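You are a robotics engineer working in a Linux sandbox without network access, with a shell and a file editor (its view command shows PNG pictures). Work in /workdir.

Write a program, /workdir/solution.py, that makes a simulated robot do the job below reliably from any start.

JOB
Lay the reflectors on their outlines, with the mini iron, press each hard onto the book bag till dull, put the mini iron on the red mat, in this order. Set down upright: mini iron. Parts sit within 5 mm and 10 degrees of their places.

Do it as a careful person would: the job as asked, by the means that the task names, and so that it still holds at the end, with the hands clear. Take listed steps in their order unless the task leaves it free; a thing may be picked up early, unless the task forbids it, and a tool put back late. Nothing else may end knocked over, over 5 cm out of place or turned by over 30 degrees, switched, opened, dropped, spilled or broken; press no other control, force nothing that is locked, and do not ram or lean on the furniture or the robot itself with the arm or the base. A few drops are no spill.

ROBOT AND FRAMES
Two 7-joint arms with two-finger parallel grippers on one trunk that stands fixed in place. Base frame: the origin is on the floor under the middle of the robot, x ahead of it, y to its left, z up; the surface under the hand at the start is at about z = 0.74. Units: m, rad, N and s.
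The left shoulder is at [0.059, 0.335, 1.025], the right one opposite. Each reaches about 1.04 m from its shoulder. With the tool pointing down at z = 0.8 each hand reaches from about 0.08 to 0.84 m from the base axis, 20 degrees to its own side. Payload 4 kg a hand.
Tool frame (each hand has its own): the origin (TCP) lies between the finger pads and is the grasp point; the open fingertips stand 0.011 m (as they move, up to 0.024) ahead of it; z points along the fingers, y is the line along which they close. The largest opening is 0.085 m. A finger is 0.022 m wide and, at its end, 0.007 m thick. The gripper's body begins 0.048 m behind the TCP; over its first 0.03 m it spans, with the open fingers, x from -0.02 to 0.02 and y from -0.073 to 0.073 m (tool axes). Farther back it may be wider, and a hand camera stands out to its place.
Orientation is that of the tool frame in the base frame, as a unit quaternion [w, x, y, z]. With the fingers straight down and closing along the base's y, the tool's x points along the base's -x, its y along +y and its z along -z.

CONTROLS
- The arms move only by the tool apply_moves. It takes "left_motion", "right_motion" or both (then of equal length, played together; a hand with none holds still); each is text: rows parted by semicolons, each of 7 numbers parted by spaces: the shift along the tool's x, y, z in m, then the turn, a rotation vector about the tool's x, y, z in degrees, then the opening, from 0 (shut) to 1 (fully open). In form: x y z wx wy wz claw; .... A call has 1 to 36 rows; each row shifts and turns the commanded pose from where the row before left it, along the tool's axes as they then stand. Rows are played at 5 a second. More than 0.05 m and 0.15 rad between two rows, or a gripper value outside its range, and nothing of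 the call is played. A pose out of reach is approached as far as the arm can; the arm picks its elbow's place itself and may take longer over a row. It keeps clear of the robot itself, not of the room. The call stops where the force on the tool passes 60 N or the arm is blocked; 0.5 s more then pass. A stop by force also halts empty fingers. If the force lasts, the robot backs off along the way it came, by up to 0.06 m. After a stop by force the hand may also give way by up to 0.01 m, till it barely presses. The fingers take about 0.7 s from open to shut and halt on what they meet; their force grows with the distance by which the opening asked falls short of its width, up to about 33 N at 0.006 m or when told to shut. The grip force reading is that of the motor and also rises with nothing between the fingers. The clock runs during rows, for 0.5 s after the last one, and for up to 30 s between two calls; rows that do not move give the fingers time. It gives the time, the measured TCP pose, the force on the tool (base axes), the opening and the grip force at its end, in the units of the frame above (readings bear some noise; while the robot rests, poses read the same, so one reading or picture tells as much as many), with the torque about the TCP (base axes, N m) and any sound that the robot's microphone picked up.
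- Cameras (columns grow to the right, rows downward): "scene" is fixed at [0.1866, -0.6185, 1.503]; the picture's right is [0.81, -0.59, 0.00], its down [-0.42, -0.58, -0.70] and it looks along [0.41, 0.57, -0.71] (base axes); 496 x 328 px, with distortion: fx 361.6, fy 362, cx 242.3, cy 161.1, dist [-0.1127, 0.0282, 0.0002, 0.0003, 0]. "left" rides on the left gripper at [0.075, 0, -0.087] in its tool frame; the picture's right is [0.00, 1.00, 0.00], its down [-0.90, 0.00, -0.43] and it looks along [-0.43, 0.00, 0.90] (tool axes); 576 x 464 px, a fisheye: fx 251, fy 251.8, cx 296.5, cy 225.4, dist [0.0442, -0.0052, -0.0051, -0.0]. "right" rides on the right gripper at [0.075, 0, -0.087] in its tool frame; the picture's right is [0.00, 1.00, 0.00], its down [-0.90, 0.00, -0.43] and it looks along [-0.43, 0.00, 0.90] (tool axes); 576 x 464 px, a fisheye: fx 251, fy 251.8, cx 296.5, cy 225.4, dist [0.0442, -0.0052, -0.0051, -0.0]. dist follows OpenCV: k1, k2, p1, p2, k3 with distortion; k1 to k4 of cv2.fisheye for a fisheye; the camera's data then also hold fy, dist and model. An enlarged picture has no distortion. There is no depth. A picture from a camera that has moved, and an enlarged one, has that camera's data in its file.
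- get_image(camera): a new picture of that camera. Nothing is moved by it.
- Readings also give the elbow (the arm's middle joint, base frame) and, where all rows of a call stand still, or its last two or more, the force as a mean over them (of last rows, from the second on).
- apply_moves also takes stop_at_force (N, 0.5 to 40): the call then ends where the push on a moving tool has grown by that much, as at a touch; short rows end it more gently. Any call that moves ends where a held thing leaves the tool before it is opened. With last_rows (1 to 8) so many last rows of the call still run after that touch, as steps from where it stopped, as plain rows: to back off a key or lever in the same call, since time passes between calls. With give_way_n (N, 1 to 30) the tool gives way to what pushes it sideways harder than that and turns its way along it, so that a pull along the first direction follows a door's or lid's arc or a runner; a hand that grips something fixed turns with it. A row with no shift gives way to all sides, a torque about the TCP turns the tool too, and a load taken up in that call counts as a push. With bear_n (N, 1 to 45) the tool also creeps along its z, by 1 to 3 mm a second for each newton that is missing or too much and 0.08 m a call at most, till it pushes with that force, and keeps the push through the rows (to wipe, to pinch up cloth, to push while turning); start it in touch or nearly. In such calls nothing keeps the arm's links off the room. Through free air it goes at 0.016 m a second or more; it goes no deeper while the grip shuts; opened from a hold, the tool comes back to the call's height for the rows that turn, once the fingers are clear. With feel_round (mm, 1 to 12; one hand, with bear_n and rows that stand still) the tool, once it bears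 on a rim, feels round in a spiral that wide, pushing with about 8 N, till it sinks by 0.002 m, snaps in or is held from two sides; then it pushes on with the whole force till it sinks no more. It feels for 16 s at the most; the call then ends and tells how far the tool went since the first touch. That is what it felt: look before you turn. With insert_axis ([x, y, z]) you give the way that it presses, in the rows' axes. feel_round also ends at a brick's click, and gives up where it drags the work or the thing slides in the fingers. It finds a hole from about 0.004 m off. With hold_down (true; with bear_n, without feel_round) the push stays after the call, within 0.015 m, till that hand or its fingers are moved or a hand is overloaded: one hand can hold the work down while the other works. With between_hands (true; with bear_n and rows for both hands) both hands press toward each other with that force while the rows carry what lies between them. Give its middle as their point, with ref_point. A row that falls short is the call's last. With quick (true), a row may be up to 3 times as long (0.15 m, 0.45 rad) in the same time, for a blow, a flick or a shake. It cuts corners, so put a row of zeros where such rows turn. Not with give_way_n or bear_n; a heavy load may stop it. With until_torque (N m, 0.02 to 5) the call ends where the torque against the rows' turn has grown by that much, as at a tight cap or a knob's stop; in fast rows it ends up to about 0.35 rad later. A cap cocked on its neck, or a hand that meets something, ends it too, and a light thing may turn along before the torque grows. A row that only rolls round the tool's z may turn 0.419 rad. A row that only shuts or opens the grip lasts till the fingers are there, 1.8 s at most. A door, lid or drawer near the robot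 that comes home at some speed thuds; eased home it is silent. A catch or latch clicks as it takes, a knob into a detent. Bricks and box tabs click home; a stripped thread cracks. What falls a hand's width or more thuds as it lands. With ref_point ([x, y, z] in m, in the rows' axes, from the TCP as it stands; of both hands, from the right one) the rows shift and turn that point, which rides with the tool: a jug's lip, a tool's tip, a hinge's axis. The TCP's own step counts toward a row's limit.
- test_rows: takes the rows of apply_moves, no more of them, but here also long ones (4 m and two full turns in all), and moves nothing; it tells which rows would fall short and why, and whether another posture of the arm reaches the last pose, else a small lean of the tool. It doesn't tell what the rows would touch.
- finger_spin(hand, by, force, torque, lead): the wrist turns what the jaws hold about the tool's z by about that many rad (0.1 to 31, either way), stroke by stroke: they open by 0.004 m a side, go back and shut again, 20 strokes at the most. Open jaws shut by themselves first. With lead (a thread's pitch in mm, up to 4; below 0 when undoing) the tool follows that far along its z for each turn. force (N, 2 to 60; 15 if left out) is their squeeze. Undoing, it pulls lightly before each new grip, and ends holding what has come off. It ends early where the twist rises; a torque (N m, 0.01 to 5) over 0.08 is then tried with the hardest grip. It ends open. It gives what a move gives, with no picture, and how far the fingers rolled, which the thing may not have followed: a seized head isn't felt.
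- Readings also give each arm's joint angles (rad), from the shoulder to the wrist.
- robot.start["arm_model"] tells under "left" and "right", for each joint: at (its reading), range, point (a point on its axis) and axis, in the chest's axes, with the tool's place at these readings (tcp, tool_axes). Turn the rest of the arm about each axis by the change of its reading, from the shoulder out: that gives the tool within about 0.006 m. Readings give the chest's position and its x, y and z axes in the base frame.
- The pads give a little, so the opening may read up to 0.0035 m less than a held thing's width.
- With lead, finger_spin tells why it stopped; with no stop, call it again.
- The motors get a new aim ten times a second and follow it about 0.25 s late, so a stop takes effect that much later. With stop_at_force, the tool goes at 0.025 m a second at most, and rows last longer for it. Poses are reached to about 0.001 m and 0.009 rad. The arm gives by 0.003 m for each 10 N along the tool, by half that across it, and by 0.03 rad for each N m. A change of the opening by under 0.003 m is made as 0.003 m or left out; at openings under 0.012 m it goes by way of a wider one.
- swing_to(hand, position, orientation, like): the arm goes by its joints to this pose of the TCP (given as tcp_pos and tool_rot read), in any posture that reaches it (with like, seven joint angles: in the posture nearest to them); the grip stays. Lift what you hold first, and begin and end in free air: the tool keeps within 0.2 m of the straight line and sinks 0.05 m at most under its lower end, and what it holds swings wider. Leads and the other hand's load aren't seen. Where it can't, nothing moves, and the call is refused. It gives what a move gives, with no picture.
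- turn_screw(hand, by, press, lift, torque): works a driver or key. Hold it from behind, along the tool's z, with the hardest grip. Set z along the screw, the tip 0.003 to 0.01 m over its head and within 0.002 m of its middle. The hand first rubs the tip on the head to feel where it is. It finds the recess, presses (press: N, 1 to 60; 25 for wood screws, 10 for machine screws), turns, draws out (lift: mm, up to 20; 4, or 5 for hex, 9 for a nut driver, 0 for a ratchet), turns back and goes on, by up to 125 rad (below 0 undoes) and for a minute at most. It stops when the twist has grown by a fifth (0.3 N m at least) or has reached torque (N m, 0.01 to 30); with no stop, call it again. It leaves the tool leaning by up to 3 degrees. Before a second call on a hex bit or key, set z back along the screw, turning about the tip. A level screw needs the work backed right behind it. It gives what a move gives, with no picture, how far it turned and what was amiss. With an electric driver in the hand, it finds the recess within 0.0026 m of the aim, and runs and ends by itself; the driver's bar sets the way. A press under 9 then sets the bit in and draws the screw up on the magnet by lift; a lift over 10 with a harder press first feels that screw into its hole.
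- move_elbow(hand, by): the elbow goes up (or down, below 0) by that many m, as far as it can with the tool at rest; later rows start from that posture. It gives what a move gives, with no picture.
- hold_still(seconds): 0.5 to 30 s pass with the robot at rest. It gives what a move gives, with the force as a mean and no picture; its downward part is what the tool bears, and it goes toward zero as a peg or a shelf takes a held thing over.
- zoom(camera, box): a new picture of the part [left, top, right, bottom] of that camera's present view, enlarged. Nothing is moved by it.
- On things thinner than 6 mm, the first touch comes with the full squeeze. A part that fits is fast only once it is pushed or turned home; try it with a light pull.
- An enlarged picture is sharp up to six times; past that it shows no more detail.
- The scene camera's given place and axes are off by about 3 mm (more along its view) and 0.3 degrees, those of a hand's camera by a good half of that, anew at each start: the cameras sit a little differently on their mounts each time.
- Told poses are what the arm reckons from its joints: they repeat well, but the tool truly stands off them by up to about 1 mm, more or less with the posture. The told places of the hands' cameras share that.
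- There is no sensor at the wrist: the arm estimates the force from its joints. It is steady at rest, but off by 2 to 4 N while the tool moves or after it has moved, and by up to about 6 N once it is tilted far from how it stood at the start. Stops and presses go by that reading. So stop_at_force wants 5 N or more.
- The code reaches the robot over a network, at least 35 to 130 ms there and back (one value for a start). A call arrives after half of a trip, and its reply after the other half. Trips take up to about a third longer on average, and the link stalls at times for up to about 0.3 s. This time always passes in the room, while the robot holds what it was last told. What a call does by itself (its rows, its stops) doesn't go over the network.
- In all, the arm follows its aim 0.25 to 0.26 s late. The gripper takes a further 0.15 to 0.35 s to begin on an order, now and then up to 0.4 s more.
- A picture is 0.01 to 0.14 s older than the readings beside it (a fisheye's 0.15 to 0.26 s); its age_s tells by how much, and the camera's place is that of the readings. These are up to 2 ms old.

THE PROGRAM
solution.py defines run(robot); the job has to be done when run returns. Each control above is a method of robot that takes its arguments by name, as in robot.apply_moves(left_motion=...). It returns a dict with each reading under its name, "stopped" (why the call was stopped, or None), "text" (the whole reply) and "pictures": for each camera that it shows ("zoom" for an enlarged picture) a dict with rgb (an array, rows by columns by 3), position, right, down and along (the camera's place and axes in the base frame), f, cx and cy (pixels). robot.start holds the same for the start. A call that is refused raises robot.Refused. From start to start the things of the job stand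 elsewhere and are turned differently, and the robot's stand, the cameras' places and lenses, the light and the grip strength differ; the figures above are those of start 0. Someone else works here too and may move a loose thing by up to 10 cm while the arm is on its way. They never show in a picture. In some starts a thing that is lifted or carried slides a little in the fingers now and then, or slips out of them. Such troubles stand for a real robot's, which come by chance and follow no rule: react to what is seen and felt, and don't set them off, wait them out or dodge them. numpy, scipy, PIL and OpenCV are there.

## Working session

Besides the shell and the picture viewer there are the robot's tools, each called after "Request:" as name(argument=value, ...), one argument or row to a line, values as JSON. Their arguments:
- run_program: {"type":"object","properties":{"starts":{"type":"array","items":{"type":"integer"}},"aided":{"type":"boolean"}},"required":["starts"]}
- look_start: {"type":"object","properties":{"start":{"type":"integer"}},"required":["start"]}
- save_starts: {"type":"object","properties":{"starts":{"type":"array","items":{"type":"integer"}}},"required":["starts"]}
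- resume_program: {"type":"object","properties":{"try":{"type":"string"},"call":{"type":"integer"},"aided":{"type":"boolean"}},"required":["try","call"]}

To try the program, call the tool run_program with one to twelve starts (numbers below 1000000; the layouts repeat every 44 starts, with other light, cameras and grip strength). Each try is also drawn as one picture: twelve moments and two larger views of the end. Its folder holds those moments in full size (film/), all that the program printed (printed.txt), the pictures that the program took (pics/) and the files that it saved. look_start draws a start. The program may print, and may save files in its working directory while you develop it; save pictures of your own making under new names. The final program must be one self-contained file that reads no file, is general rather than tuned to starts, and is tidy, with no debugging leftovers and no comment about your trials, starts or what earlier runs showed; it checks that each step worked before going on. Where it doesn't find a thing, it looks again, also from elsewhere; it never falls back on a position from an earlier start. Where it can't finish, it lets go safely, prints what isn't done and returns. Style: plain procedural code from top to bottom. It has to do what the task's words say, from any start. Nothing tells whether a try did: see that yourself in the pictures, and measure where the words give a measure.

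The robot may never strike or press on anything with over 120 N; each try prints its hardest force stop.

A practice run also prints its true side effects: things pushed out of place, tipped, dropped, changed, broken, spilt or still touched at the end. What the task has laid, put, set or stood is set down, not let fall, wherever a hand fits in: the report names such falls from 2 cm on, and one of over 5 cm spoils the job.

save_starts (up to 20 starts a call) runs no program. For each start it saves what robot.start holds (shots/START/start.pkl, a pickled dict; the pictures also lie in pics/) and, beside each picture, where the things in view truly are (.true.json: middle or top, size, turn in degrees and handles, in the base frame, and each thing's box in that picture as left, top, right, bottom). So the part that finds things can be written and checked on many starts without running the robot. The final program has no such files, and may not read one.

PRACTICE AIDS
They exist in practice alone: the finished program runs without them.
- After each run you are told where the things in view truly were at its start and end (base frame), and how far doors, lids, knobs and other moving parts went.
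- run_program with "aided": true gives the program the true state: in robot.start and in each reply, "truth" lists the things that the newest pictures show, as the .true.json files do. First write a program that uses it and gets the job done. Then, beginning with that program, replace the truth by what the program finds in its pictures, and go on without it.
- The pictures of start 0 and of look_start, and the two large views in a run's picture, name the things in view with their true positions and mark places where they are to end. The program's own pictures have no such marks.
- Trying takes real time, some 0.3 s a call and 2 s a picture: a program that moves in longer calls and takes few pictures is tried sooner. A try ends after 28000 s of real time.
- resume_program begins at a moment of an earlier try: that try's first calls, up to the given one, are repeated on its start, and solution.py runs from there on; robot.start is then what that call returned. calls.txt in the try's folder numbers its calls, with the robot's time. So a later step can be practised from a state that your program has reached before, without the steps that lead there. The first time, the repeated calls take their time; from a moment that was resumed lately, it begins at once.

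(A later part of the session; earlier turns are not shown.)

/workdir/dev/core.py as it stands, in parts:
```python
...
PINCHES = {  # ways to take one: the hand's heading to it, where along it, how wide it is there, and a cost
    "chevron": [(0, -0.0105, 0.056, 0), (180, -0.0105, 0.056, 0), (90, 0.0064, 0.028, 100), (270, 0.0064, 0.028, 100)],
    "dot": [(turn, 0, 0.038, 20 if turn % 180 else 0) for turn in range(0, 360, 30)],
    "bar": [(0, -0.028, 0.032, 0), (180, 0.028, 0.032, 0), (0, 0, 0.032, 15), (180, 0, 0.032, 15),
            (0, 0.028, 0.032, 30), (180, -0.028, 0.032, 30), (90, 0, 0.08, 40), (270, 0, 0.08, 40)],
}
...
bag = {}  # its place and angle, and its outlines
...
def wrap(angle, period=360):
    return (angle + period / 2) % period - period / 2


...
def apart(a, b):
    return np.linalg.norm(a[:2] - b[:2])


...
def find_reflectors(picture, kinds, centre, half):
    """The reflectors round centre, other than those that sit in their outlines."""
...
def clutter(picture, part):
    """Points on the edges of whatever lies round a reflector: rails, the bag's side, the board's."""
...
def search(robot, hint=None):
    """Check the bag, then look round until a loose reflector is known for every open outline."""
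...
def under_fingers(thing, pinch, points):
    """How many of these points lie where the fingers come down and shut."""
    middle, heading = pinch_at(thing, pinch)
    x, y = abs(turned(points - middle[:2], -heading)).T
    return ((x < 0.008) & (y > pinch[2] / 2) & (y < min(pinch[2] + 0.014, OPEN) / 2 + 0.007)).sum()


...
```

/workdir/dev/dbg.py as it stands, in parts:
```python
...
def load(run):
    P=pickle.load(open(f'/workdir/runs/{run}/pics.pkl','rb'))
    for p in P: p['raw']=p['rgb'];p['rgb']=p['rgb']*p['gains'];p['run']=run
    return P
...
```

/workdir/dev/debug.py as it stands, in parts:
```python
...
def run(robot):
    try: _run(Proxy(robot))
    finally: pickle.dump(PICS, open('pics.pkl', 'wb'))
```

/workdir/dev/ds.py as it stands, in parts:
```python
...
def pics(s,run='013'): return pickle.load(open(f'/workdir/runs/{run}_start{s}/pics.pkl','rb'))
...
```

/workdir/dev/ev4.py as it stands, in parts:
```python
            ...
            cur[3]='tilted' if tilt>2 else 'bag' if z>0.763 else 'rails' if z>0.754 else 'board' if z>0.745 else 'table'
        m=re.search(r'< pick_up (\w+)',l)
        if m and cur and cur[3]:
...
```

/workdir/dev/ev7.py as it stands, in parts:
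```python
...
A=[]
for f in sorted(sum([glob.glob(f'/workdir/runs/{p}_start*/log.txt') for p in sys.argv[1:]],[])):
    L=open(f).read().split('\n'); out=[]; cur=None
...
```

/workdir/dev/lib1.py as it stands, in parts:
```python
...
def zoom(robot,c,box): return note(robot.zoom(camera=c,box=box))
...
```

Request:
run_program(
  starts=[300,301,302,303,304,305,306,307,308,309,310,311],
  aided=false,
)

```text
start 300: the program ran to its end; ended at 491 s after 242 calls; force stops 0; side effects: none; picture: runs/035_start300/film.png
truly, at the start (base frame, m): book bag middle [0.604, -0.03, 0.756], turned -90.0 degrees; reflective chevron middle [0.607, 0.333, 0.757], turned -90.0 degrees; reflective chevron middle [0.607, 0.265, 0.757], turned -90.0 degrees; reflective chevron middle [0.607, 0.197, 0.757], turned -90.0 degrees; reflective dot middle [0.522, 0.31, 0.757], turned -90.0 degrees; reflective dot middle [0.522, 0.22, 0.757], turned -90.0 degrees; reflective bar middle [0.697, 0.333, 0.757], turned -90.0 degrees; reflective bar middle [0.697, 0.265, 0.757], turned -90.0 degrees; reflective bar middle [0.697, 0.197, 0.757], turned -90.0 degrees; mini iron middle [0.591, -0.32, 0.792], turned 0.0 degrees; red mat top [0.587, -0.32, 0.754], turned 0.0 degrees; mini iron slider middle [0.631, -0.32, 0.792], slid to 0.011 (shut 0.0, open 0.011); red mat middle [0.587, -0.32, 0.751], turned 0.0 degrees; reflector board middle [0.607, -0.03, 0.748], turned -90.0 degrees; reflector leaflet middle [0.874, -0.03, 0.873], turned -90.0 degrees
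truly, at the end (base frame, m): book bag middle [0.607, -0.028, 0.756], turned -90.0 degrees; reflective chevron middle [0.62, 0.027, 0.766], turned -90.0 degrees; reflective chevron middle [0.62, -0.029, 0.766], turned -90.0 degrees; reflective chevron middle [0.62, -0.083, 0.766], turned -90.0 degrees; reflective dot middle [0.62, 0.087, 0.766], turned -30.0 degrees; reflective dot middle [0.619, -0.144, 0.766], turned -150.0 degrees; reflective bar middle [0.539, 0.067, 0.766], turned 0.0 degrees; reflective bar middle [0.54, -0.028, 0.766], turned 0.0 degrees; reflective bar middle [0.54, -0.122, 0.766], turned 180.0 degrees; mini iron middle [0.589, -0.322, 0.792], turned 0.0 degrees; red mat top [0.587, -0.32, 0.754], turned 0.0 degrees; mini iron slider middle [0.629, -0.322, 0.792], slid to 0.011 (shut 0.0, open 0.011); red mat middle [0.587, -0.32, 0.751], turned 0.0 degrees
truly, parts that move: mini iron slider slides from 0 (shut) to 11 (open) mm: 11 at the start, 11 to 11 on the way, 11 at the end
All reflectors are pressed on, and the iron is on its mat.

start 301: the program ran to its end; ended at 497 s after 241 calls; force stops 0; side effects: none; picture: runs/035_start301/film.png
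truly, at the start (base frame, m): book bag middle [0.604, -0.03, 0.756], turned -90.0 degrees; reflective chevron middle [0.607, 0.333, 0.757], turned -90.0 degrees; reflective chevron middle [0.607, 0.265, 0.757], turned -90.0 degrees; reflective chevron middle [0.607, 0.197, 0.757], turned -90.0 degrees; reflective dot middle [0.522, 0.31, 0.757], turned -90.0 degrees; reflective dot middle [0.522, 0.22, 0.757], turned -90.0 degrees; reflective bar middle [0.697, 0.333, 0.757], turned -90.0 degrees; reflective bar middle [0.697, 0.265, 0.757], turned -90.0 degrees; reflective bar middle [0.697, 0.197, 0.757], turned -90.0 degrees; mini iron middle [0.591, -0.32, 0.792], turned 0.0 degrees; red mat top [0.587, -0.32, 0.754], turned 0.0 degrees; mini iron slider middle [0.631, -0.32, 0.792], slid to 0.011 (shut 0.0, open 0.011); reflector board middle [0.607, -0.03, 0.748], turned -90.0 degrees; red mat middle [0.587, -0.32, 0.751], turned 0.0 degrees
truly, at the end (base frame, m): book bag middle [0.606, -0.028, 0.756], turned -90.0 degrees; reflective chevron middle [0.62, 0.027, 0.766], turned -90.0 degrees; reflective chevron middle [0.619, -0.028, 0.766], turned -89.0 degrees; reflective chevron middle [0.618, -0.084, 0.766], turned -90.0 degrees; reflective dot middle [0.619, 0.087, 0.766], turned -30.0 degrees; reflective dot middle [0.62, -0.144, 0.766], turned -60.0 degrees; reflective bar middle [0.539, 0.067, 0.766], turned 0.0 degrees; reflective bar middle [0.54, -0.029, 0.766], turned 0.0 degrees; reflective bar middle [0.539, -0.123, 0.766], turned 180.0 degrees; mini iron middle [0.588, -0.32, 0.792], turned 0.0 degrees; red mat top [0.587, -0.32, 0.754], turned 0.0 degrees; mini iron slider middle [0.628, -0.32, 0.792], slid to 0.011 (shut 0.0, open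 0.011); red mat middle [0.587, -0.32, 0.751], turned 0.0 degrees
truly, parts that move: mini iron slider slides from 0 (shut) to 11 (open) mm: 11 at the start, 11 to 11 on the way, 11 at the end
All reflectors are pressed on, and the iron is on its mat.

start 302: the program ran to its end; ended at 528 s after 243 calls; force stops 0; side effects: none; picture: runs/035_start302/film.png
truly, at the start (base frame, m): book bag middle [0.604, -0.03, 0.756], turned -90.0 degrees; reflective chevron middle [0.607, 0.333, 0.757], turned -90.0 degrees; reflective chevron middle [0.607, 0.265, 0.757], turned -90.0 degrees; reflective chevron middle [0.607, 0.197, 0.757], turned -90.0 degrees; reflective dot middle [0.522, 0.31, 0.757], turned -90.0 degrees; reflective dot middle [0.522, 0.22, 0.757], turned -90.0 degrees; reflective bar middle [0.697, 0.333, 0.757], turned -90.0 degrees; reflective bar middle [0.697, 0.265, 0.757], turned -90.0 degrees; reflective bar middle [0.697, 0.197, 0.757], turned -90.0 degrees; mini iron middle [0.591, -0.32, 0.792], turned 0.0 degrees; red mat top [0.587, -0.32, 0.754], turned 0.0 degrees; mini iron slider middle [0.631, -0.32, 0.792], slid to 0.011 (shut 0.0, open 0.011); red mat middle [0.587, -0.32, 0.751], turned 0.0 degrees; reflector board middle [0.607, -0.03, 0.748], turned -90.0 degrees; reflector leaflet middle [0.874, -0.03, 0.873], turned -90.0 degrees
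truly, at the end (base frame, m): book bag middle [0.606, -0.028, 0.756], turned -90.0 degrees; reflective chevron middle [0.62, 0.027, 0.766], turned -89.0 degrees; reflective chevron middle [0.619, -0.028, 0.766], turned -89.0 degrees; reflective chevron middle [0.619, -0.083, 0.766], turned -90.0 degrees; reflective dot middle [0.618, 0.086, 0.766], turned -30.0 degrees; reflective dot middle [0.618, -0.143, 0.766], turned -30.0 degrees; reflective bar middle [0.539, 0.067, 0.766], turned 0.0 degrees; reflective bar middle [0.54, -0.029, 0.766], turned 0.0 degrees; reflective bar middle [0.539, -0.122, 0.766], turned 180.0 degrees; mini iron middle [0.59, -0.32, 0.792], turned 1.0 degrees; red mat top [0.587, -0.32, 0.754], turned 0.0 degrees; mini iron slider middle [0.63, -0.319, 0.792], slid to 0.011 (shut 0.0, open 0.011); red mat middle [0.587, -0.32, 0.751], turned 0.0 degrees
truly, parts that move: mini iron slider slides from 0 (shut) to 11 (open) mm: 11 at the start, 11 to 11 on the way, 11 at the end
All reflectors are pressed on, and the iron is on its mat.

start 303: the program ran to its end; ended at 498 s after 248 calls; force stops 0; side effects: none; picture: runs/035_start303/film.png
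truly, at the start (base frame, m): book bag middle [0.604, -0.03, 0.756], turned -90.0 degrees; reflective chevron middle [0.607, 0.333, 0.757], turned -90.0 degrees; reflective chevron middle [0.607, 0.265, 0.757], turned -90.0 degrees; reflective chevron middle [0.607, 0.197, 0.757], turned -90.0 degrees; reflective dot middle [0.522, 0.31, 0.757], turned -90.0 degrees; reflective dot middle [0.522, 0.22, 0.757], turned -90.0 degrees; reflective bar middle [0.697, 0.333, 0.757], turned -90.0 degrees; reflective bar middle [0.697, 0.265, 0.757], turned -90.0 degrees; reflective bar middle [0.697, 0.197, 0.757], turned -90.0 degrees; mini iron middle [0.591, -0.32, 0.792], turned 0.0 degrees; red mat top [0.587, -0.32, 0.754], turned 0.0 degrees; mini iron slider middle [0.631, -0.32, 0.792], slid to 0.011 (shut 0.0, open 0.011); red mat middle [0.587, -0.32, 0.751], turned 0.0 degrees; reflector board middle [0.607, -0.03, 0.748], turned -90.0 degrees; reflector leaflet middle [0.874, -0.03, 0.873], turned -90.0 degrees
truly, at the end (base frame, m): book bag middle [0.606, -0.028, 0.756], turned -90.0 degrees; reflective chevron middle [0.62, 0.027, 0.766], turned -90.0 degrees; reflective chevron middle [0.62, -0.029, 0.766], turned -90.0 degrees; reflective chevron middle [0.62, -0.083, 0.766], turned -89.0 degrees; reflective dot middle [0.619, 0.087, 0.766], turned -30.0 degrees; reflective dot middle [0.619, -0.144, 0.766], turned -60.0 degrees; reflective bar middle [0.539, 0.066, 0.766], turned 1.0 degrees; reflective bar middle [0.54, -0.029, 0.766], turned 0.0 degrees; reflective bar middle [0.54, -0.123, 0.766], turned 180.0 degrees; mini iron middle [0.589, -0.32, 0.792], turned 0.0 degrees; red mat top [0.587, -0.32, 0.754], turned 0.0 degrees; mini iron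 slider middle [0.629, -0.32, 0.792], slid to 0.011 (shut 0.0, open 0.011); red mat middle [0.587, -0.32, 0.751], turned 0.0 degrees
truly, parts that move: mini iron slider slides from 0 (shut) to 11 (open) mm: 11 at the start, 11 to 11 on the way, 11 at the end
All reflectors are pressed on, and the iron is on its mat.

start 304: the program ran to its end; ended at 496 s after 240 calls; force stops 0; side effects: none; picture: runs/035_start304/film.png
truly, at the start (base frame, m): book bag middle [0.604, -0.03, 0.756], turned -90.0 degrees; reflective chevron middle [0.607, 0.333, 0.757], turned -90.0 degrees; reflective chevron middle [0.607, 0.265, 0.757], turned -90.0 degrees; reflective chevron middle [0.607, 0.197, 0.757], turned -90.0 degrees; reflective dot middle [0.522, 0.31, 0.757], turned -90.0 degrees; reflective dot middle [0.522, 0.22, 0.757], turned -90.0 degrees; reflective bar middle [0.697, 0.333, 0.757], turned -90.0 degrees; reflective bar middle [0.697, 0.265, 0.757], turned -90.0 degrees; reflective bar middle [0.697, 0.197, 0.757], turned -90.0 degrees; mini iron middle [0.591, -0.32, 0.792], turned 0.0 degrees; red mat top [0.587, -0.32, 0.754], turned 0.0 degrees; mini iron slider middle [0.631, -0.32, 0.792], slid to 0.011 (shut 0.0, open 0.011); reflector board middle [0.607, -0.03, 0.748], turned -90.0 degrees; red mat middle [0.587, -0.32, 0.751], turned 0.0 degrees
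truly, at the end (base frame, m): book bag middle [0.606, -0.028, 0.756], turned -90.0 degrees; reflective chevron middle [0.619, 0.026, 0.766], turned -90.0 degrees; reflective chevron middle [0.62, -0.029, 0.766], turned -89.0 degrees; reflective chevron middle [0.62, -0.084, 0.766], turned -90.0 degrees; reflective dot middle [0.62, 0.087, 0.766], turned -30.0 degrees; reflective dot middle [0.62, -0.144, 0.766], turned -60.0 degrees; reflective bar middle [0.539, 0.067, 0.766], turned 0.0 degrees; reflective bar middle [0.539, -0.028, 0.766], turned 0.0 degrees; reflective bar middle [0.539, -0.122, 0.766], turned 180.0 degrees; mini iron middle [0.588, -0.32, 0.792], turned 0.0 degrees; red mat top [0.587, -0.32, 0.754], turned 0.0 degrees; mini iron slider middle [0.628, -0.32, 0.792], slid to 0.011 (shut 0.0, open 0.011); red mat middle [0.587, -0.32, 0.751], turned 0.0 degrees
truly, parts that move: mini iron slider slides from 0 (shut) to 11 (open) mm: 11 at the start, 11 to 11 on the way, 11 at the end
All reflectors are pressed on, and the iron is on its mat.

start 305: the program ran to its end; ended at 494 s after 245 calls; force stops 0; side effects: none; picture: runs/035_start305/film.png
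truly, at the start (base frame, m): book bag middle [0.604, -0.03, 0.756], turned -90.0 degrees; reflective chevron middle [0.607, 0.333, 0.757], turned -90.0 degrees; reflective chevron middle [0.607, 0.265, 0.757], turned -90.0 degrees; reflective chevron middle [0.607, 0.197, 0.757], turned -90.0 degrees; reflective dot middle [0.522, 0.31, 0.757], turned -90.0 degrees; reflective dot middle [0.522, 0.22, 0.757], turned -90.0 degrees; reflective bar middle [0.697, 0.333, 0.757], turned -90.0 degrees; reflective bar middle [0.697, 0.265, 0.757], turned -90.0 degrees; reflective bar middle [0.697, 0.197, 0.757], turned -90.0 degrees; mini iron middle [0.591, -0.32, 0.792], turned 0.0 degrees; red mat top [0.587, -0.32, 0.754], turned 0.0 degrees; mini iron slider middle [0.631, -0.32, 0.792], slid to 0.011 (shut 0.0, open 0.011); red mat middle [0.587, -0.32, 0.751], turned 0.0 degrees; reflector board middle [0.607, -0.03, 0.748], turned -90.0 degrees
truly, at the end (base frame, m): book bag middle [0.606, -0.028, 0.756], turned -90.0 degrees; reflective chevron middle [0.62, 0.027, 0.766], turned -90.0 degrees; reflective chevron middle [0.62, -0.028, 0.766], turned -90.0 degrees; reflective chevron middle [0.621, -0.084, 0.766], turned -90.0 degrees; reflective dot middle [0.618, 0.088, 0.766], turned -30.0 degrees; reflective dot middle [0.62, -0.144, 0.766], turned -60.0 degrees; reflective bar middle [0.54, 0.066, 0.766], turned 0.0 degrees; reflective bar middle [0.539, -0.028, 0.766], turned 0.0 degrees; reflective bar middle [0.539, -0.123, 0.766], turned 179.0 degrees; mini iron middle [0.588, -0.321, 0.792], turned 0.0 degrees; red mat top [0.587, -0.32, 0.754], turned 0.0 degrees; mini iron slider middle [0.628, -0.321, 0.792], slid to 0.011 (shut 0.0, open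 0.011); red mat middle [0.587, -0.32, 0.751], turned 0.0 degrees
truly, parts that move: mini iron slider slides from 0 (shut) to 11 (open) mm: 11 at the start, 11 to 11 on the way, 11 at the end
All reflectors are pressed on, and the iron is on its mat.

start 306: the program ran to its end; ended at 482 s after 244 calls; force stops 0; side effects: none; picture: runs/035_start306/film.png
truly, at the start (base frame, m): book bag middle [0.604, -0.03, 0.756], turned -90.0 degrees; reflective chevron middle [0.607, 0.333, 0.757], turned -90.0 degrees; reflective chevron middle [0.607, 0.265, 0.757], turned -90.0 degrees; reflective chevron middle [0.607, 0.197, 0.757], turned -90.0 degrees; reflective dot middle [0.522, 0.31, 0.757], turned -90.0 degrees; reflective dot middle [0.522, 0.22, 0.757], turned -90.0 degrees; reflective bar middle [0.697, 0.333, 0.757], turned -90.0 degrees; reflective bar middle [0.697, 0.265, 0.757], turned -90.0 degrees; reflective bar middle [0.697, 0.197, 0.757], turned -90.0 degrees; mini iron middle [0.591, -0.32, 0.792], turned 0.0 degrees; red mat top [0.587, -0.32, 0.754], turned 0.0 degrees; mini iron slider middle [0.631, -0.32, 0.792], slid to 0.011 (shut 0.0, open 0.011); reflector board middle [0.607, -0.03, 0.748], turned -90.0 degrees; red mat middle [0.587, -0.32, 0.751], turned 0.0 degrees
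truly, at the end (base frame, m): book bag middle [0.606, -0.028, 0.756], turned -90.0 degrees; reflective chevron middle [0.62, 0.029, 0.766], turned -90.0 degrees; reflective chevron middle [0.62, -0.028, 0.766], turned -88.0 degrees; reflective chevron middle [0.62, -0.084, 0.766], turned -90.0 degrees; reflective dot middle [0.619, 0.086, 0.766], turned -30.0 degrees; reflective dot middle [0.62, -0.144, 0.766], turned -60.0 degrees; reflective bar middle [0.54, 0.067, 0.766], turned 0.0 degrees; reflective bar middle [0.54, -0.029, 0.766], turned 0.0 degrees; reflective bar middle [0.54, -0.122, 0.766], turned -180.0 degrees; mini iron middle [0.59, -0.319, 0.792], turned 0.0 degrees; red mat top [0.587, -0.319, 0.754], turned 0.0 degrees; mini iron slider middle [0.63, -0.319, 0.792], slid to 0.011 (shut 0.0, open 0.011); red mat middle [0.587, -0.319, 0.751], turned 0.0 degrees
truly, parts that move: mini iron slider slides from 0 (shut) to 11 (open) mm: 11 at the start, 11 to 11 on the way, 11 at the end
All reflectors are pressed on, and the iron is on its mat.

start 307: the program ran to its end; ended at 510 s after 240 calls; force stops 0; side effects: none; picture: runs/035_start307/film.png
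truly, at the start (base frame, m): book bag middle [0.604, -0.03, 0.756], turned -90.0 degrees; reflective chevron middle [0.607, 0.333, 0.757], turned -90.0 degrees; reflective chevron middle [0.607, 0.265, 0.757], turned -90.0 degrees; reflective chevron middle [0.607, 0.197, 0.757], turned -90.0 degrees; reflective dot middle [0.522, 0.31, 0.757], turned -90.0 degrees; reflective dot middle [0.522, 0.22, 0.757], turned -90.0 degrees; reflective bar middle [0.697, 0.333, 0.757], turned -90.0 degrees; reflective bar middle [0.697, 0.265, 0.757], turned -90.0 degrees; reflective bar middle [0.697, 0.197, 0.757], turned -90.0 degrees; mini iron middle [0.591, -0.32, 0.792], turned 0.0 degrees; red mat top [0.587, -0.32, 0.754], turned 0.0 degrees; mini iron slider middle [0.631, -0.32, 0.792], slid to 0.011 (shut 0.0, open 0.011); red mat middle [0.587, -0.32, 0.751], turned 0.0 degrees; reflector board middle [0.607, -0.03, 0.748], turned -90.0 degrees; reflector leaflet middle [0.874, -0.03, 0.873], turned -90.0 degrees
truly, at the end (base frame, m): book bag middle [0.606, -0.028, 0.756], turned -90.0 degrees; reflective chevron middle [0.62, 0.028, 0.766], turned -89.0 degrees; reflective chevron middle [0.619, -0.028, 0.766], turned -90.0 degrees; reflective chevron middle [0.62, -0.083, 0.766], turned -90.0 degrees; reflective dot middle [0.618, 0.088, 0.766], turned -29.0 degrees; reflective dot middle [0.619, -0.142, 0.766], turned -31.0 degrees; reflective bar middle [0.539, 0.068, 0.766], turned 0.0 degrees; reflective bar middle [0.539, -0.029, 0.766], turned 0.0 degrees; reflective bar middle [0.54, -0.123, 0.766], turned 180.0 degrees; mini iron middle [0.588, -0.319, 0.792], turned 0.0 degrees; red mat top [0.588, -0.32, 0.754], turned 0.0 degrees; mini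 iron slider middle [0.628, -0.319, 0.792], slid to 0.011 (shut 0.0, open 0.011); red mat middle [0.588, -0.32, 0.751], turned 0.0 degrees
truly, parts that move: mini iron slider slides from 0 (shut) to 11 (open) mm: 11 at the start, 11 to 11 on the way, 11 at the end
All reflectors are pressed on, and the iron is on its mat.

start 308: the program ran to its end; ended at 511 s after 246 calls; force stops 0; side effects: none; picture: runs/035_start308/film.png
truly, at the start (base frame, m): book bag middle [0.654, -0.13, 0.756], turned -90.0 degrees; reflective chevron middle [0.657, 0.233, 0.757], turned -90.0 degrees; reflective chevron middle [0.657, 0.165, 0.757], turned -90.0 degrees; reflective chevron middle [0.657, 0.097, 0.757], turned -90.0 degrees; reflective dot middle [0.572, 0.21, 0.757], turned -90.0 degrees; reflective dot middle [0.572, 0.12, 0.757], turned -90.0 degrees; reflective bar middle [0.747, 0.233, 0.757], turned -90.0 degrees; reflective bar middle [0.747, 0.165, 0.757], turned -90.0 degrees; reflective bar middle [0.747, 0.097, 0.757], turned -90.0 degrees; mini iron middle [0.641, -0.42, 0.792], turned 0.0 degrees; red mat top [0.637, -0.42, 0.754], turned 0.0 degrees; mini iron slider middle [0.681, -0.42, 0.792], slid to 0.011 (shut 0.0, open 0.011); red mat middle [0.637, -0.42, 0.751], turned 0.0 degrees; reflector board middle [0.657, -0.13, 0.748], turned -90.0 degrees
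truly, at the end (base frame, m): book bag middle [0.657, -0.128, 0.756], turned -90.0 degrees; reflective chevron middle [0.67, -0.074, 0.766], turned -89.0 degrees; reflective chevron middle [0.669, -0.128, 0.766], turned -91.0 degrees; reflective chevron middle [0.669, -0.183, 0.766], turned -92.0 degrees; reflective dot middle [0.67, -0.014, 0.766], turned -30.0 degrees; reflective dot middle [0.669, -0.243, 0.766], turned -150.0 degrees; reflective bar middle [0.59, -0.034, 0.766], turned -1.0 degrees; reflective bar middle [0.59, -0.128, 0.766], turned 179.0 degrees; reflective bar middle [0.59, -0.223, 0.766], turned 180.0 degrees; mini iron middle [0.638, -0.42, 0.792], turned -1.0 degrees; red mat top [0.638, -0.42, 0.754], turned 0.0 degrees; red mat middle [0.638, -0.42, 0.751], turned 0.0 degrees; mini iron slider middle [0.679, -0.421, 0.792], slid to 0.011 (shut 0.0, open 0.011); reflector board middle [0.657, -0.13, 0.748], turned -90.0 degrees
truly, parts that move: mini iron slider slides from 0 (shut) to 11 (open) mm: 11 at the start, 11 to 11 on the way, 11 at the end
All reflectors are pressed on, and the iron is on its mat.

start 309: the program ran to its end; ended at 481 s after 243 calls; force stops 0; side effects: none; picture: runs/035_start309/film.png
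truly, at the start (base frame, m): book bag middle [0.604, -0.03, 0.756], turned -90.0 degrees; reflective chevron middle [0.607, 0.333, 0.757], turned -90.0 degrees; reflective chevron middle [0.607, 0.265, 0.757], turned -90.0 degrees; reflective chevron middle [0.607, 0.197, 0.757], turned -90.0 degrees; reflective dot middle [0.522, 0.31, 0.757], turned -90.0 degrees; reflective dot middle [0.522, 0.22, 0.757], turned -90.0 degrees; reflective bar middle [0.697, 0.333, 0.757], turned -90.0 degrees; reflective bar middle [0.697, 0.265, 0.757], turned -90.0 degrees; reflective bar middle [0.697, 0.197, 0.757], turned -90.0 degrees; mini iron middle [0.591, -0.32, 0.792], turned 0.0 degrees; red mat top [0.587, -0.32, 0.754], turned 0.0 degrees; reflector board middle [0.607, -0.03, 0.748], turned -90.0 degrees; mini iron slider middle [0.631, -0.32, 0.792], slid to 0.011 (shut 0.0, open 0.011); red mat middle [0.587, -0.32, 0.751], turned 0.0 degrees
truly, at the end (base frame, m): book bag middle [0.606, -0.028, 0.756], turned -90.0 degrees; reflective chevron middle [0.619, 0.026, 0.766], turned -90.0 degrees; reflective chevron middle [0.619, -0.028, 0.766], turned -90.0 degrees; reflective chevron middle [0.619, -0.084, 0.766], turned -90.0 degrees; reflective dot middle [0.618, 0.087, 0.766], turned -29.0 degrees; reflective dot middle [0.619, -0.144, 0.766], turned -59.0 degrees; reflective bar middle [0.54, 0.067, 0.766], turned 1.0 degrees; reflective bar middle [0.539, -0.028, 0.766], turned 1.0 degrees; reflective bar middle [0.539, -0.123, 0.766], turned 180.0 degrees; mini iron middle [0.588, -0.32, 0.792], turned 0.0 degrees; red mat top [0.588, -0.32, 0.754], turned 0.0 degrees; mini iron slider middle [0.628, -0.32, 0.792], slid to 0.011 (shut 0.0,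 open 0.011); red mat middle [0.588, -0.32, 0.751], turned 0.0 degrees
truly, parts that move: mini iron slider slides from 0 (shut) to 11 (open) mm: 11 at the start, 11 to 11 on the way, 11 at the end
All reflectors are pressed on, and the iron is on its mat.

start 310: the program ran to its end; ended at 480 s after 244 calls; force stops 0; side effects: none; picture: runs/035_start310/film.png
truly, at the start (base frame, m): book bag middle [0.604, 0.02, 0.756], turned -90.0 degrees; reflective chevron middle [0.607, 0.383, 0.757], turned -90.0 degrees; reflective chevron middle [0.607, 0.315, 0.757], turned -90.0 degrees; reflective chevron middle [0.607, 0.247, 0.757], turned -90.0 degrees; reflective dot middle [0.522, 0.36, 0.757], turned -90.0 degrees; reflective dot middle [0.522, 0.27, 0.757], turned -90.0 degrees; reflective bar middle [0.697, 0.383, 0.757], turned -90.0 degrees; reflective bar middle [0.697, 0.315, 0.757], turned -90.0 degrees; reflective bar middle [0.697, 0.247, 0.757], turned -90.0 degrees; mini iron middle [0.591, -0.27, 0.792], turned 0.0 degrees; red mat top [0.587, -0.27, 0.754], turned 0.0 degrees; mini iron slider middle [0.631, -0.27, 0.792], slid to 0.011 (shut 0.0, open 0.011); red mat middle [0.587, -0.27, 0.751], turned 0.0 degrees; reflector board middle [0.607, 0.02, 0.748], turned -90.0 degrees
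truly, at the end (base frame, m): book bag middle [0.606, 0.022, 0.756], turned -90.0 degrees; reflective chevron middle [0.619, 0.076, 0.766], turned -90.0 degrees; reflective chevron middle [0.619, 0.02, 0.766], turned -90.0 degrees; reflective chevron middle [0.619, -0.034, 0.766], turned -90.0 degrees; reflective dot middle [0.618, 0.137, 0.766], turned -30.0 degrees; reflective dot middle [0.619, -0.094, 0.766], turned -60.0 degrees; reflective bar middle [0.54, 0.117, 0.766], turned 1.0 degrees; reflective bar middle [0.539, 0.022, 0.766], turned 0.0 degrees; reflective bar middle [0.539, -0.074, 0.766], turned 1.0 degrees; mini iron middle [0.589, -0.269, 0.792], turned -1.0 degrees; red mat top [0.587, -0.27, 0.754], turned 0.0 degrees; mini iron slider middle [0.63, -0.27, 0.792], slid to 0.011 (shut 0.0, open 0.011); red mat middle [0.587, -0.27, 0.751], turned 0.0 degrees
truly, parts that move: mini iron slider slides from 0 (shut) to 11 (open) mm: 11 at the start, 11 to 11 on the way, 11 at the end
All reflectors are pressed on, and the iron is on its mat.

start 311: the program ran to its end; ended at 857 s after 407 calls; force stops 0; side effects: none; picture: runs/035_start311/film.png
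truly, at the start (base frame, m): book bag middle [0.604, -0.08, 0.756], turned -90.0 degrees; reflective chevron middle [0.607, 0.283, 0.757], turned -90.0 degrees; reflective chevron middle [0.607, 0.215, 0.757], turned -90.0 degrees; reflective chevron middle [0.607, 0.147, 0.757], turned -90.0 degrees; reflective dot middle [0.522, 0.26, 0.757], turned -90.0 degrees; reflective dot middle [0.522, 0.17, 0.757], turned -90.0 degrees; reflective bar middle [0.697, 0.283, 0.757], turned -90.0 degrees; reflective bar middle [0.697, 0.215, 0.757], turned -90.0 degrees; reflective bar middle [0.697, 0.147, 0.757], turned -90.0 degrees; mini iron middle [0.591, -0.37, 0.792], turned 0.0 degrees; red mat top [0.587, -0.37, 0.754], turned 0.0 degrees; reflector board middle [0.607, -0.08, 0.748], turned -90.0 degrees; mini iron slider middle [0.631, -0.37, 0.792], slid to 0.011 (shut 0.0, open 0.011); red mat middle [0.587, -0.37, 0.751], turned 0.0 degrees
truly, at the end (base frame, m): book bag middle [0.613, -0.079, 0.756], turned -91.0 degrees; reflective chevron middle [0.627, -0.023, 0.766], turned -90.0 degrees; reflective chevron middle [0.626, -0.08, 0.766], turned -91.0 degrees; reflective chevron middle [0.625, -0.133, 0.766], turned -91.0 degrees; reflective dot middle [0.627, 0.037, 0.766], turned -31.0 degrees; reflective dot middle [0.624, -0.194, 0.766], turned -151.0 degrees; reflective bar middle [0.546, 0.018, 0.766], turned -1.0 degrees; reflective bar middle [0.546, -0.077, 0.766], turned -1.0 degrees; reflective bar middle [0.545, -0.172, 0.766], turned 179.0 degrees; mini iron middle [0.59, -0.37, 0.792], turned -1.0 degrees; red mat top [0.59, -0.37, 0.754], turned -1.0 degrees; mini iron slider middle [0.63, -0.371, 0.792], slid to 0.011 (shut 0.0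, open 0.011); red mat middle [0.59, -0.37, 0.751], turned -1.0 degrees; reflector board middle [0.614, -0.08, 0.748], turned -91.0 degrees
truly, parts that move: mini iron slider slides from 0 (shut) to 11 (open) mm: 11 at the start, 11 to 11 on the way, 11 at the end
All reflectors are pressed on, and the iron is on its mat.
```

```bash
cd /workdir/runs; cmp ../solution.py 035_start311/solution.py && echo same; python - <<'E'
import glob,json,os
from PIL import Image, ImageDraw
import numpy as np
W=Image.new('RGB',(1600,900))
for i,d in enumerate(sorted(glob.glob('035_start*'))):
    best=None
    for f in sorted(glob.glob(d+'/pics/*zoom.png')):
        a=np.asarray(Image.open(f).convert('RGB').resize((100,100))).astype(float)
        blue=(a[...,2]>1.7*a[...,0])&(a[...,2]>1.35*a[...,1])
        teal=(a[...,1]>1.25*a[...,0])&(a[...,2]<1.25*a[...,1])&(a[...,1]>28)
        if blue[35:75,25:75].mean()>0.5 and teal[40:80,40:60].mean()<0.1: best=f
    m=Image.open(best).convert('RGB'); w,h=m.size
    m=m.crop((0,int(h*.17),w,int(h*.92))).resize((400,300)); ImageDraw.Draw(m).text((4,4),d+' '+os.path.basename(best),fill='yellow')
    W.paste(m,((i%4)*400,(i//4)*300))
W.save('/workdir/dev/m035.png')
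fs=sorted(glob.glob('035_start311/pics/*zoom.png')); print(len(fs))
W=Image.new('RGB',(1650,150*((len(fs)+10)//11)))
for i,f in enumerate(fs):
    m=Image.open(f).convert('RGB').resize((150,150)); ImageDraw.Draw(m).text((2,2),os.path.basename(f)[:3],fill='yellow'); W.paste(m,((i%11)*150,(i//11)*150))
W.save('/workdir/dev/m311.png')
E
```

```text
same
75
```

View /workdir/dev/m035.png

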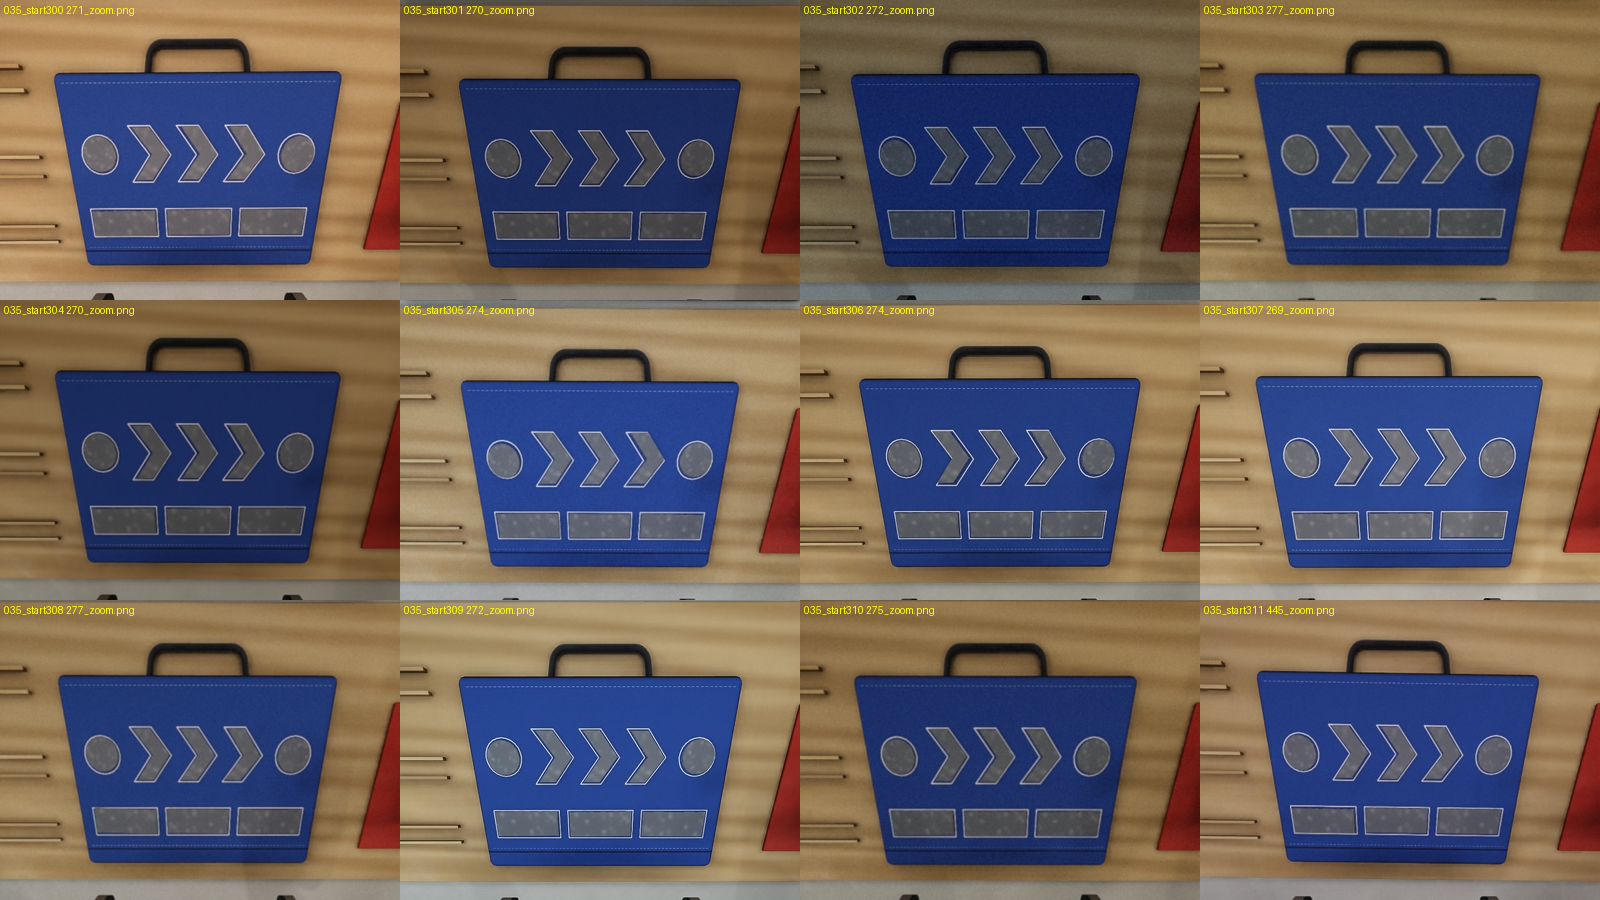

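View /workdir/dev/m311.png

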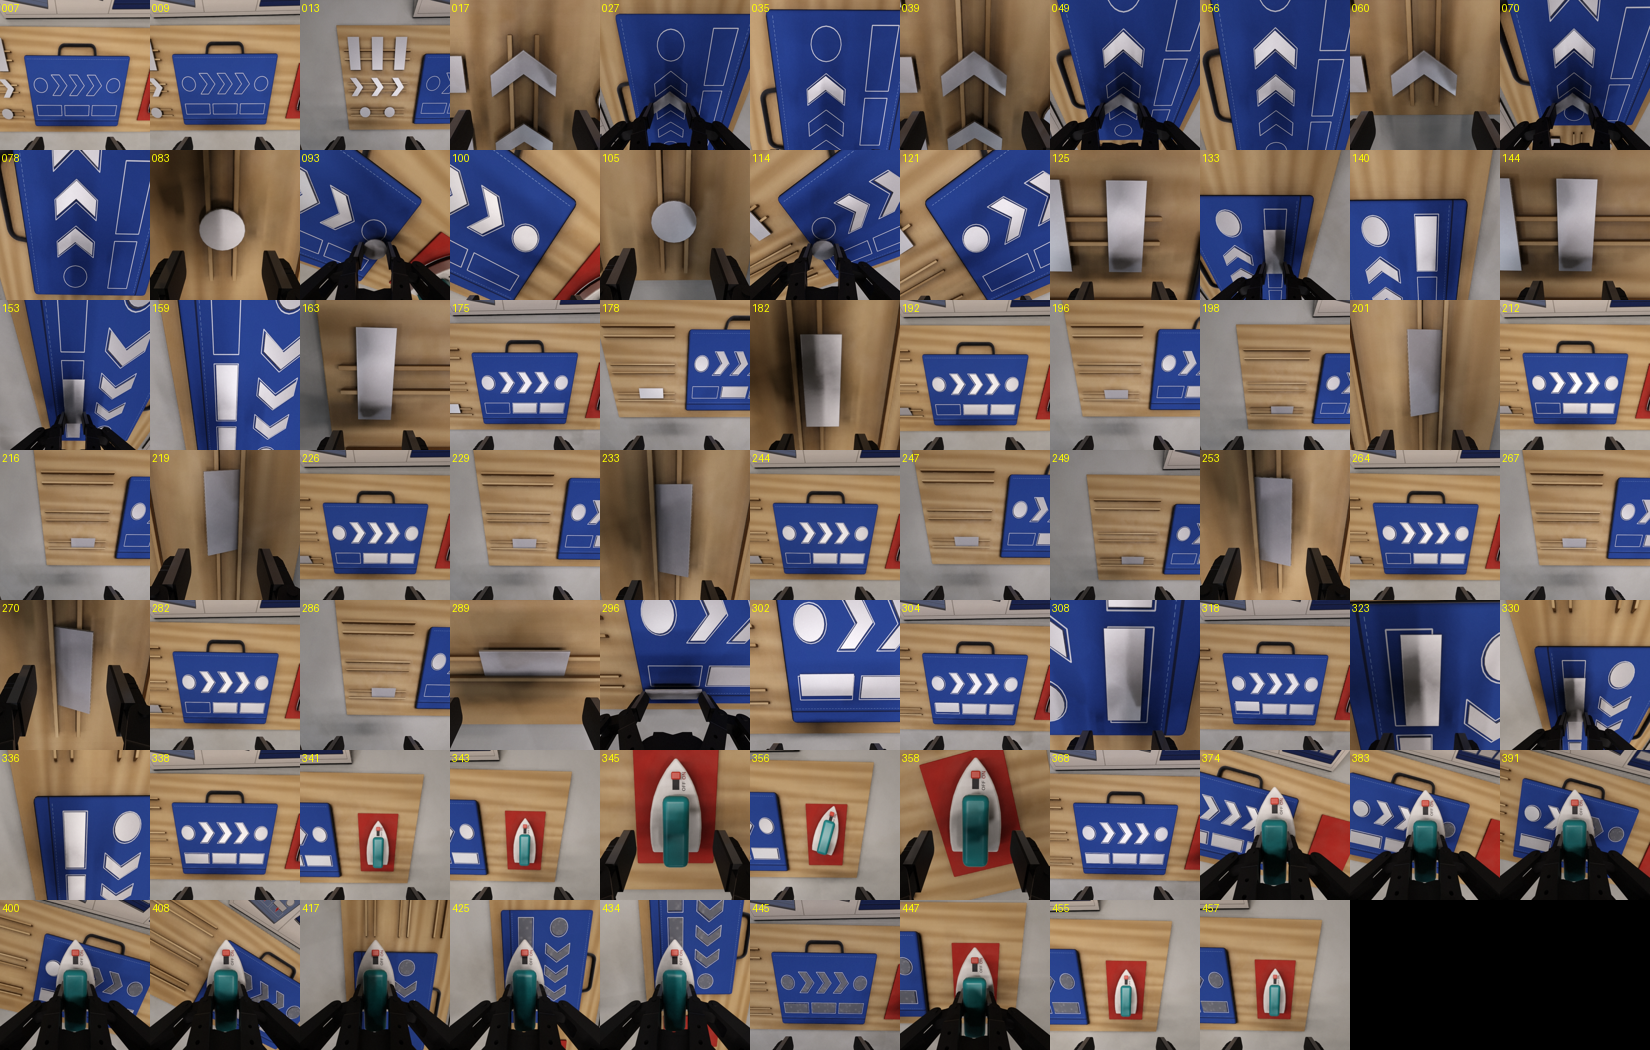

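```bash
cd /workdir/dev; cp control.py control_035.py; cp vision.py vision_035.py; cp ../solution.py solution_035.py; cat > ev8.py <<'E'
import glob,sys,re,pickle,numpy as np,core
from core import *
for f in sorted(sum([glob.glob(f'/workdir/runs/{p}_start*/log.txt') for p in sys.argv[1:]],[])):
    L=open(f).read().split('\n'); P=None; pics=[]
    for i,l in enumerate(L):
        m=re.search(r'pic (\d+) look_down',l)
        if m: pics.append(int(m.group(1)))
        m=re.search(r'> pick_up \[, (\w+), <bar \[([^]]*)\] ([-\d.]+) .*>, (-?\d+), \[(.*)\]\]',l)
        if not m: continue
        blk=L[i:i+14]; t=[re.search(r'< find_again .*\(\[([^]]*)\], ([-\d.]+), (\d+)\)',b) for b in blk]; t=[x for x in t if x]
        r=[b.split()[-1] for b in blk if '< pick_up' in b]
        if not t or not r: continue
        z=float(t[0].group(1).split(',')[2]); yaw=float(t[0].group(2)); tilt=int(t[0].group(3))
        if z>0.763 or (tilt<3 and (z<0.753 or abs(wrap(yaw,180))>40)): continue
        if P is None: P=pickle.load(open(f.replace('log.txt','pics.pkl'),'rb'))
        part=dict(kind='bar',at=np.array(m.group(2).split(),float),angle=float(m.group(3)))
        ns=None
        for k in pics[::-1][:8]:
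            p=P[k]; core.bag.clear(); core.bag.update(p['bag']); pic=dict(p,rgb=p['rgb']*p['gains'])
            if any(apart(q['at'],part['at'])<0.002 for q in find_reflectors(pic,['bar'],part['at'],0.06)):
                c=clutter(pic,part); ns=[int(under_fingers(part,PINCHES['bar'][j],c)) for j in (0,2,4,6)]; break
        print(f.split('/')[3],i+1,t[0].group(1),'yaw',round(wrap(yaw,180)),'tilt',tilt,'| pinch',m.group(5),r[0],ns)
E
python ev8.py 018 019 020 021 022 023 024 025 034 2>&1 | tail -60
```

```text
019_start59 750 0.599, 0.271, 0.757 yaw -33 tilt 0 | pinch 0, -0.028, 0.032, 0 True [1, 56, 32, 10]
019_start60 763 0.683, 0.131, 0.756 yaw 55 tilt 7 | pinch 180, 0, 0.032, 15 True [11, 17, 146, 20]
019_start61 464 0.647, 0.291, 0.757 yaw -35 tilt 0 | pinch 0, -0.028, 0.032, 0 True [3, 71, 41, 18]
019_start62 405 0.635, 0.164, 0.755 yaw -83 tilt 7 | pinch 180, -0.028, 0.032, 30 False [0, 60, 51, 0]
019_start62 433 0.635, 0.164, 0.755 yaw -83 tilt 7 | pinch 0, 0, 0.032, 15 True [84, 15, 0, 14]
019_start62 558 0.589, 0.29, 0.756 yaw -27 tilt 11 | pinch 270, 0, 0.08, 40 True [87, 22, 34, 0]
019_start62 598 0.64, 0.223, 0.754 yaw -18 tilt 9 | pinch 0, -0.028, 0.032, 0 True [23, 39, 31, 28]
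023_start73 542 0.545, 0.27, 0.755 yaw -13 tilt 12 | pinch 180, 0, 0.032, 15 True [63, 0, 41, 31]
023_start75 396 0.477, 0.134, 0.763 yaw -5 tilt 18 | pinch 180, 0.028, 0.032, 0 True None
024_start79 517 0.57, 0.193, 0.754 yaw 16 tilt 13 | pinch 0, -0.028, 0.032, 0 False [0, 45, 77, 0]
024_start79 656 0.524, 0.189, 0.757 yaw 1 tilt 0 | pinch 0, -0.028, 0.032, 0 True [6, 32, 36, 15]
024_start82 509 0.698, 0.333, 0.76 yaw 87 tilt 11 | pinch 0, -0.028, 0.032, 0 False None
024_start82 536 0.652, 0.317, 0.753 yaw 0 tilt 11 | pinch 0, -0.028, 0.032, 0 False [10, 67, 7, 0]
024_start82 571 0.65, 0.317, 0.753 yaw 0 tilt 11 | pinch 270, 0, 0.08, 40 False [48, 97, 36, 0]
024_start82 607 0.65, 0.316, 0.753 yaw 1 tilt 11 | pinch 180, -0.028, 0.032, 30 False [20, 70, 64, 0]
024_start82 642 0.65, 0.316, 0.753 yaw 1 tilt 11 | pinch 270, 0, 0.08, 40 False [64, 114, 79, 0]
024_start82 678 0.652, 0.315, 0.753 yaw 0 tilt 11 | pinch 180, 0.028, 0.032, 0 False [0, 54, 16, 0]
024_start82 713 0.648, 0.315, 0.755 yaw 1 tilt 19 | pinch 0, -0.028, 0.032, 0 False [34, 89, 66, 21]
025_start77 422 0.636, 0.274, 0.755 yaw -39 tilt 8 | pinch 180, 0.028, 0.032, 0 False [64, 45, 0, 37]
025_start77 457 0.639, 0.269, 0.755 yaw -48 tilt 7 | pinch 0, 0.028, 0.032, 30 False [86, 69, 7, 33]
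025_start77 521 0.641, 0.264, 0.755 yaw -57 tilt 6 | pinch 0, 0, 0.032, 15 False [98, 55, 18, 52]
025_start77 555 0.643, 0.26, 0.755 yaw -52 tilt 6 | pinch 0, -0.028, 0.032, 0 False [52, 30, 57, 38]
025_start77 588 0.643, 0.259, 0.755 yaw -51 tilt 6 | pinch 270, 0, 0.08, 40 False [37, 21, 41, 26]
025_start77 621 0.644, 0.262, 0.755 yaw -49 tilt 6 | pinch 180, 0, 0.032, 15 True [45, 22, 44, 29]
025_start84 544 0.53, 0.199, 0.757 yaw -9 tilt 0 | pinch 180, 0, 0.032, 15 True [22, 0, 46, 29]
025_start85 459 0.684, 0.198, 0.757 yaw 83 tilt 10 | pinch 180, 0.028, 0.032, 0 True [105, 104, 0, 0]
025_start85 498 0.629, 0.173, 0.756 yaw 48 tilt 8 | pinch 180, 0, 0.032, 15 True [23, 0, 97, 17]
034_start206 337 0.73, 0.197, 0.757 yaw 80 tilt 9 | pinch 180, 0.028, 0.032, 0 True [81, 64, 0, 0]
034_start68 588 0.541, 0.236, 0.755 yaw 0 tilt 19 | pinch 270, 0, 0.08, 40 True [66, 62, 68, 41]
034_start70 570 0.592, 0.116, 0.755 yaw -3 tilt 17 | pinch 180, 0.028, 0.032, 0 False [55, 39, 16, 29]
034_start70 605 0.591, 0.117, 0.756 yaw -4 tilt 17 | pinch 180, 0, 0.032, 15 False [52, 39, 16, 31]
034_start72 513 0.59, 0.204, 0.756 yaw 0 tilt 20 | pinch 270, 0, 0.08, 40 True [48, 48, 48, 21]
034_start72 626 0.745, 0.387, 0.75 yaw -62 tilt 19 | pinch 270, 0, 0.08, 40 True [39, 29, 28, 1]
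034_start86 391 0.541, 0.182, 0.755 yaw 2 tilt 17 | pinch 0, -0.028, 0.032, 0 False [1, 80, 80, 54]
034_start86 427 0.541, 0.181, 0.755 yaw 1 tilt 18 | pinch 0, -0.028, 0.032, 0 False [0, 40, 57, 25]
034_start86 570 0.528, 0.334, 0.757 yaw -9 tilt 0 | pinch 0, -0.028, 0.032, 0 True [0, 28, 39, 40]
```

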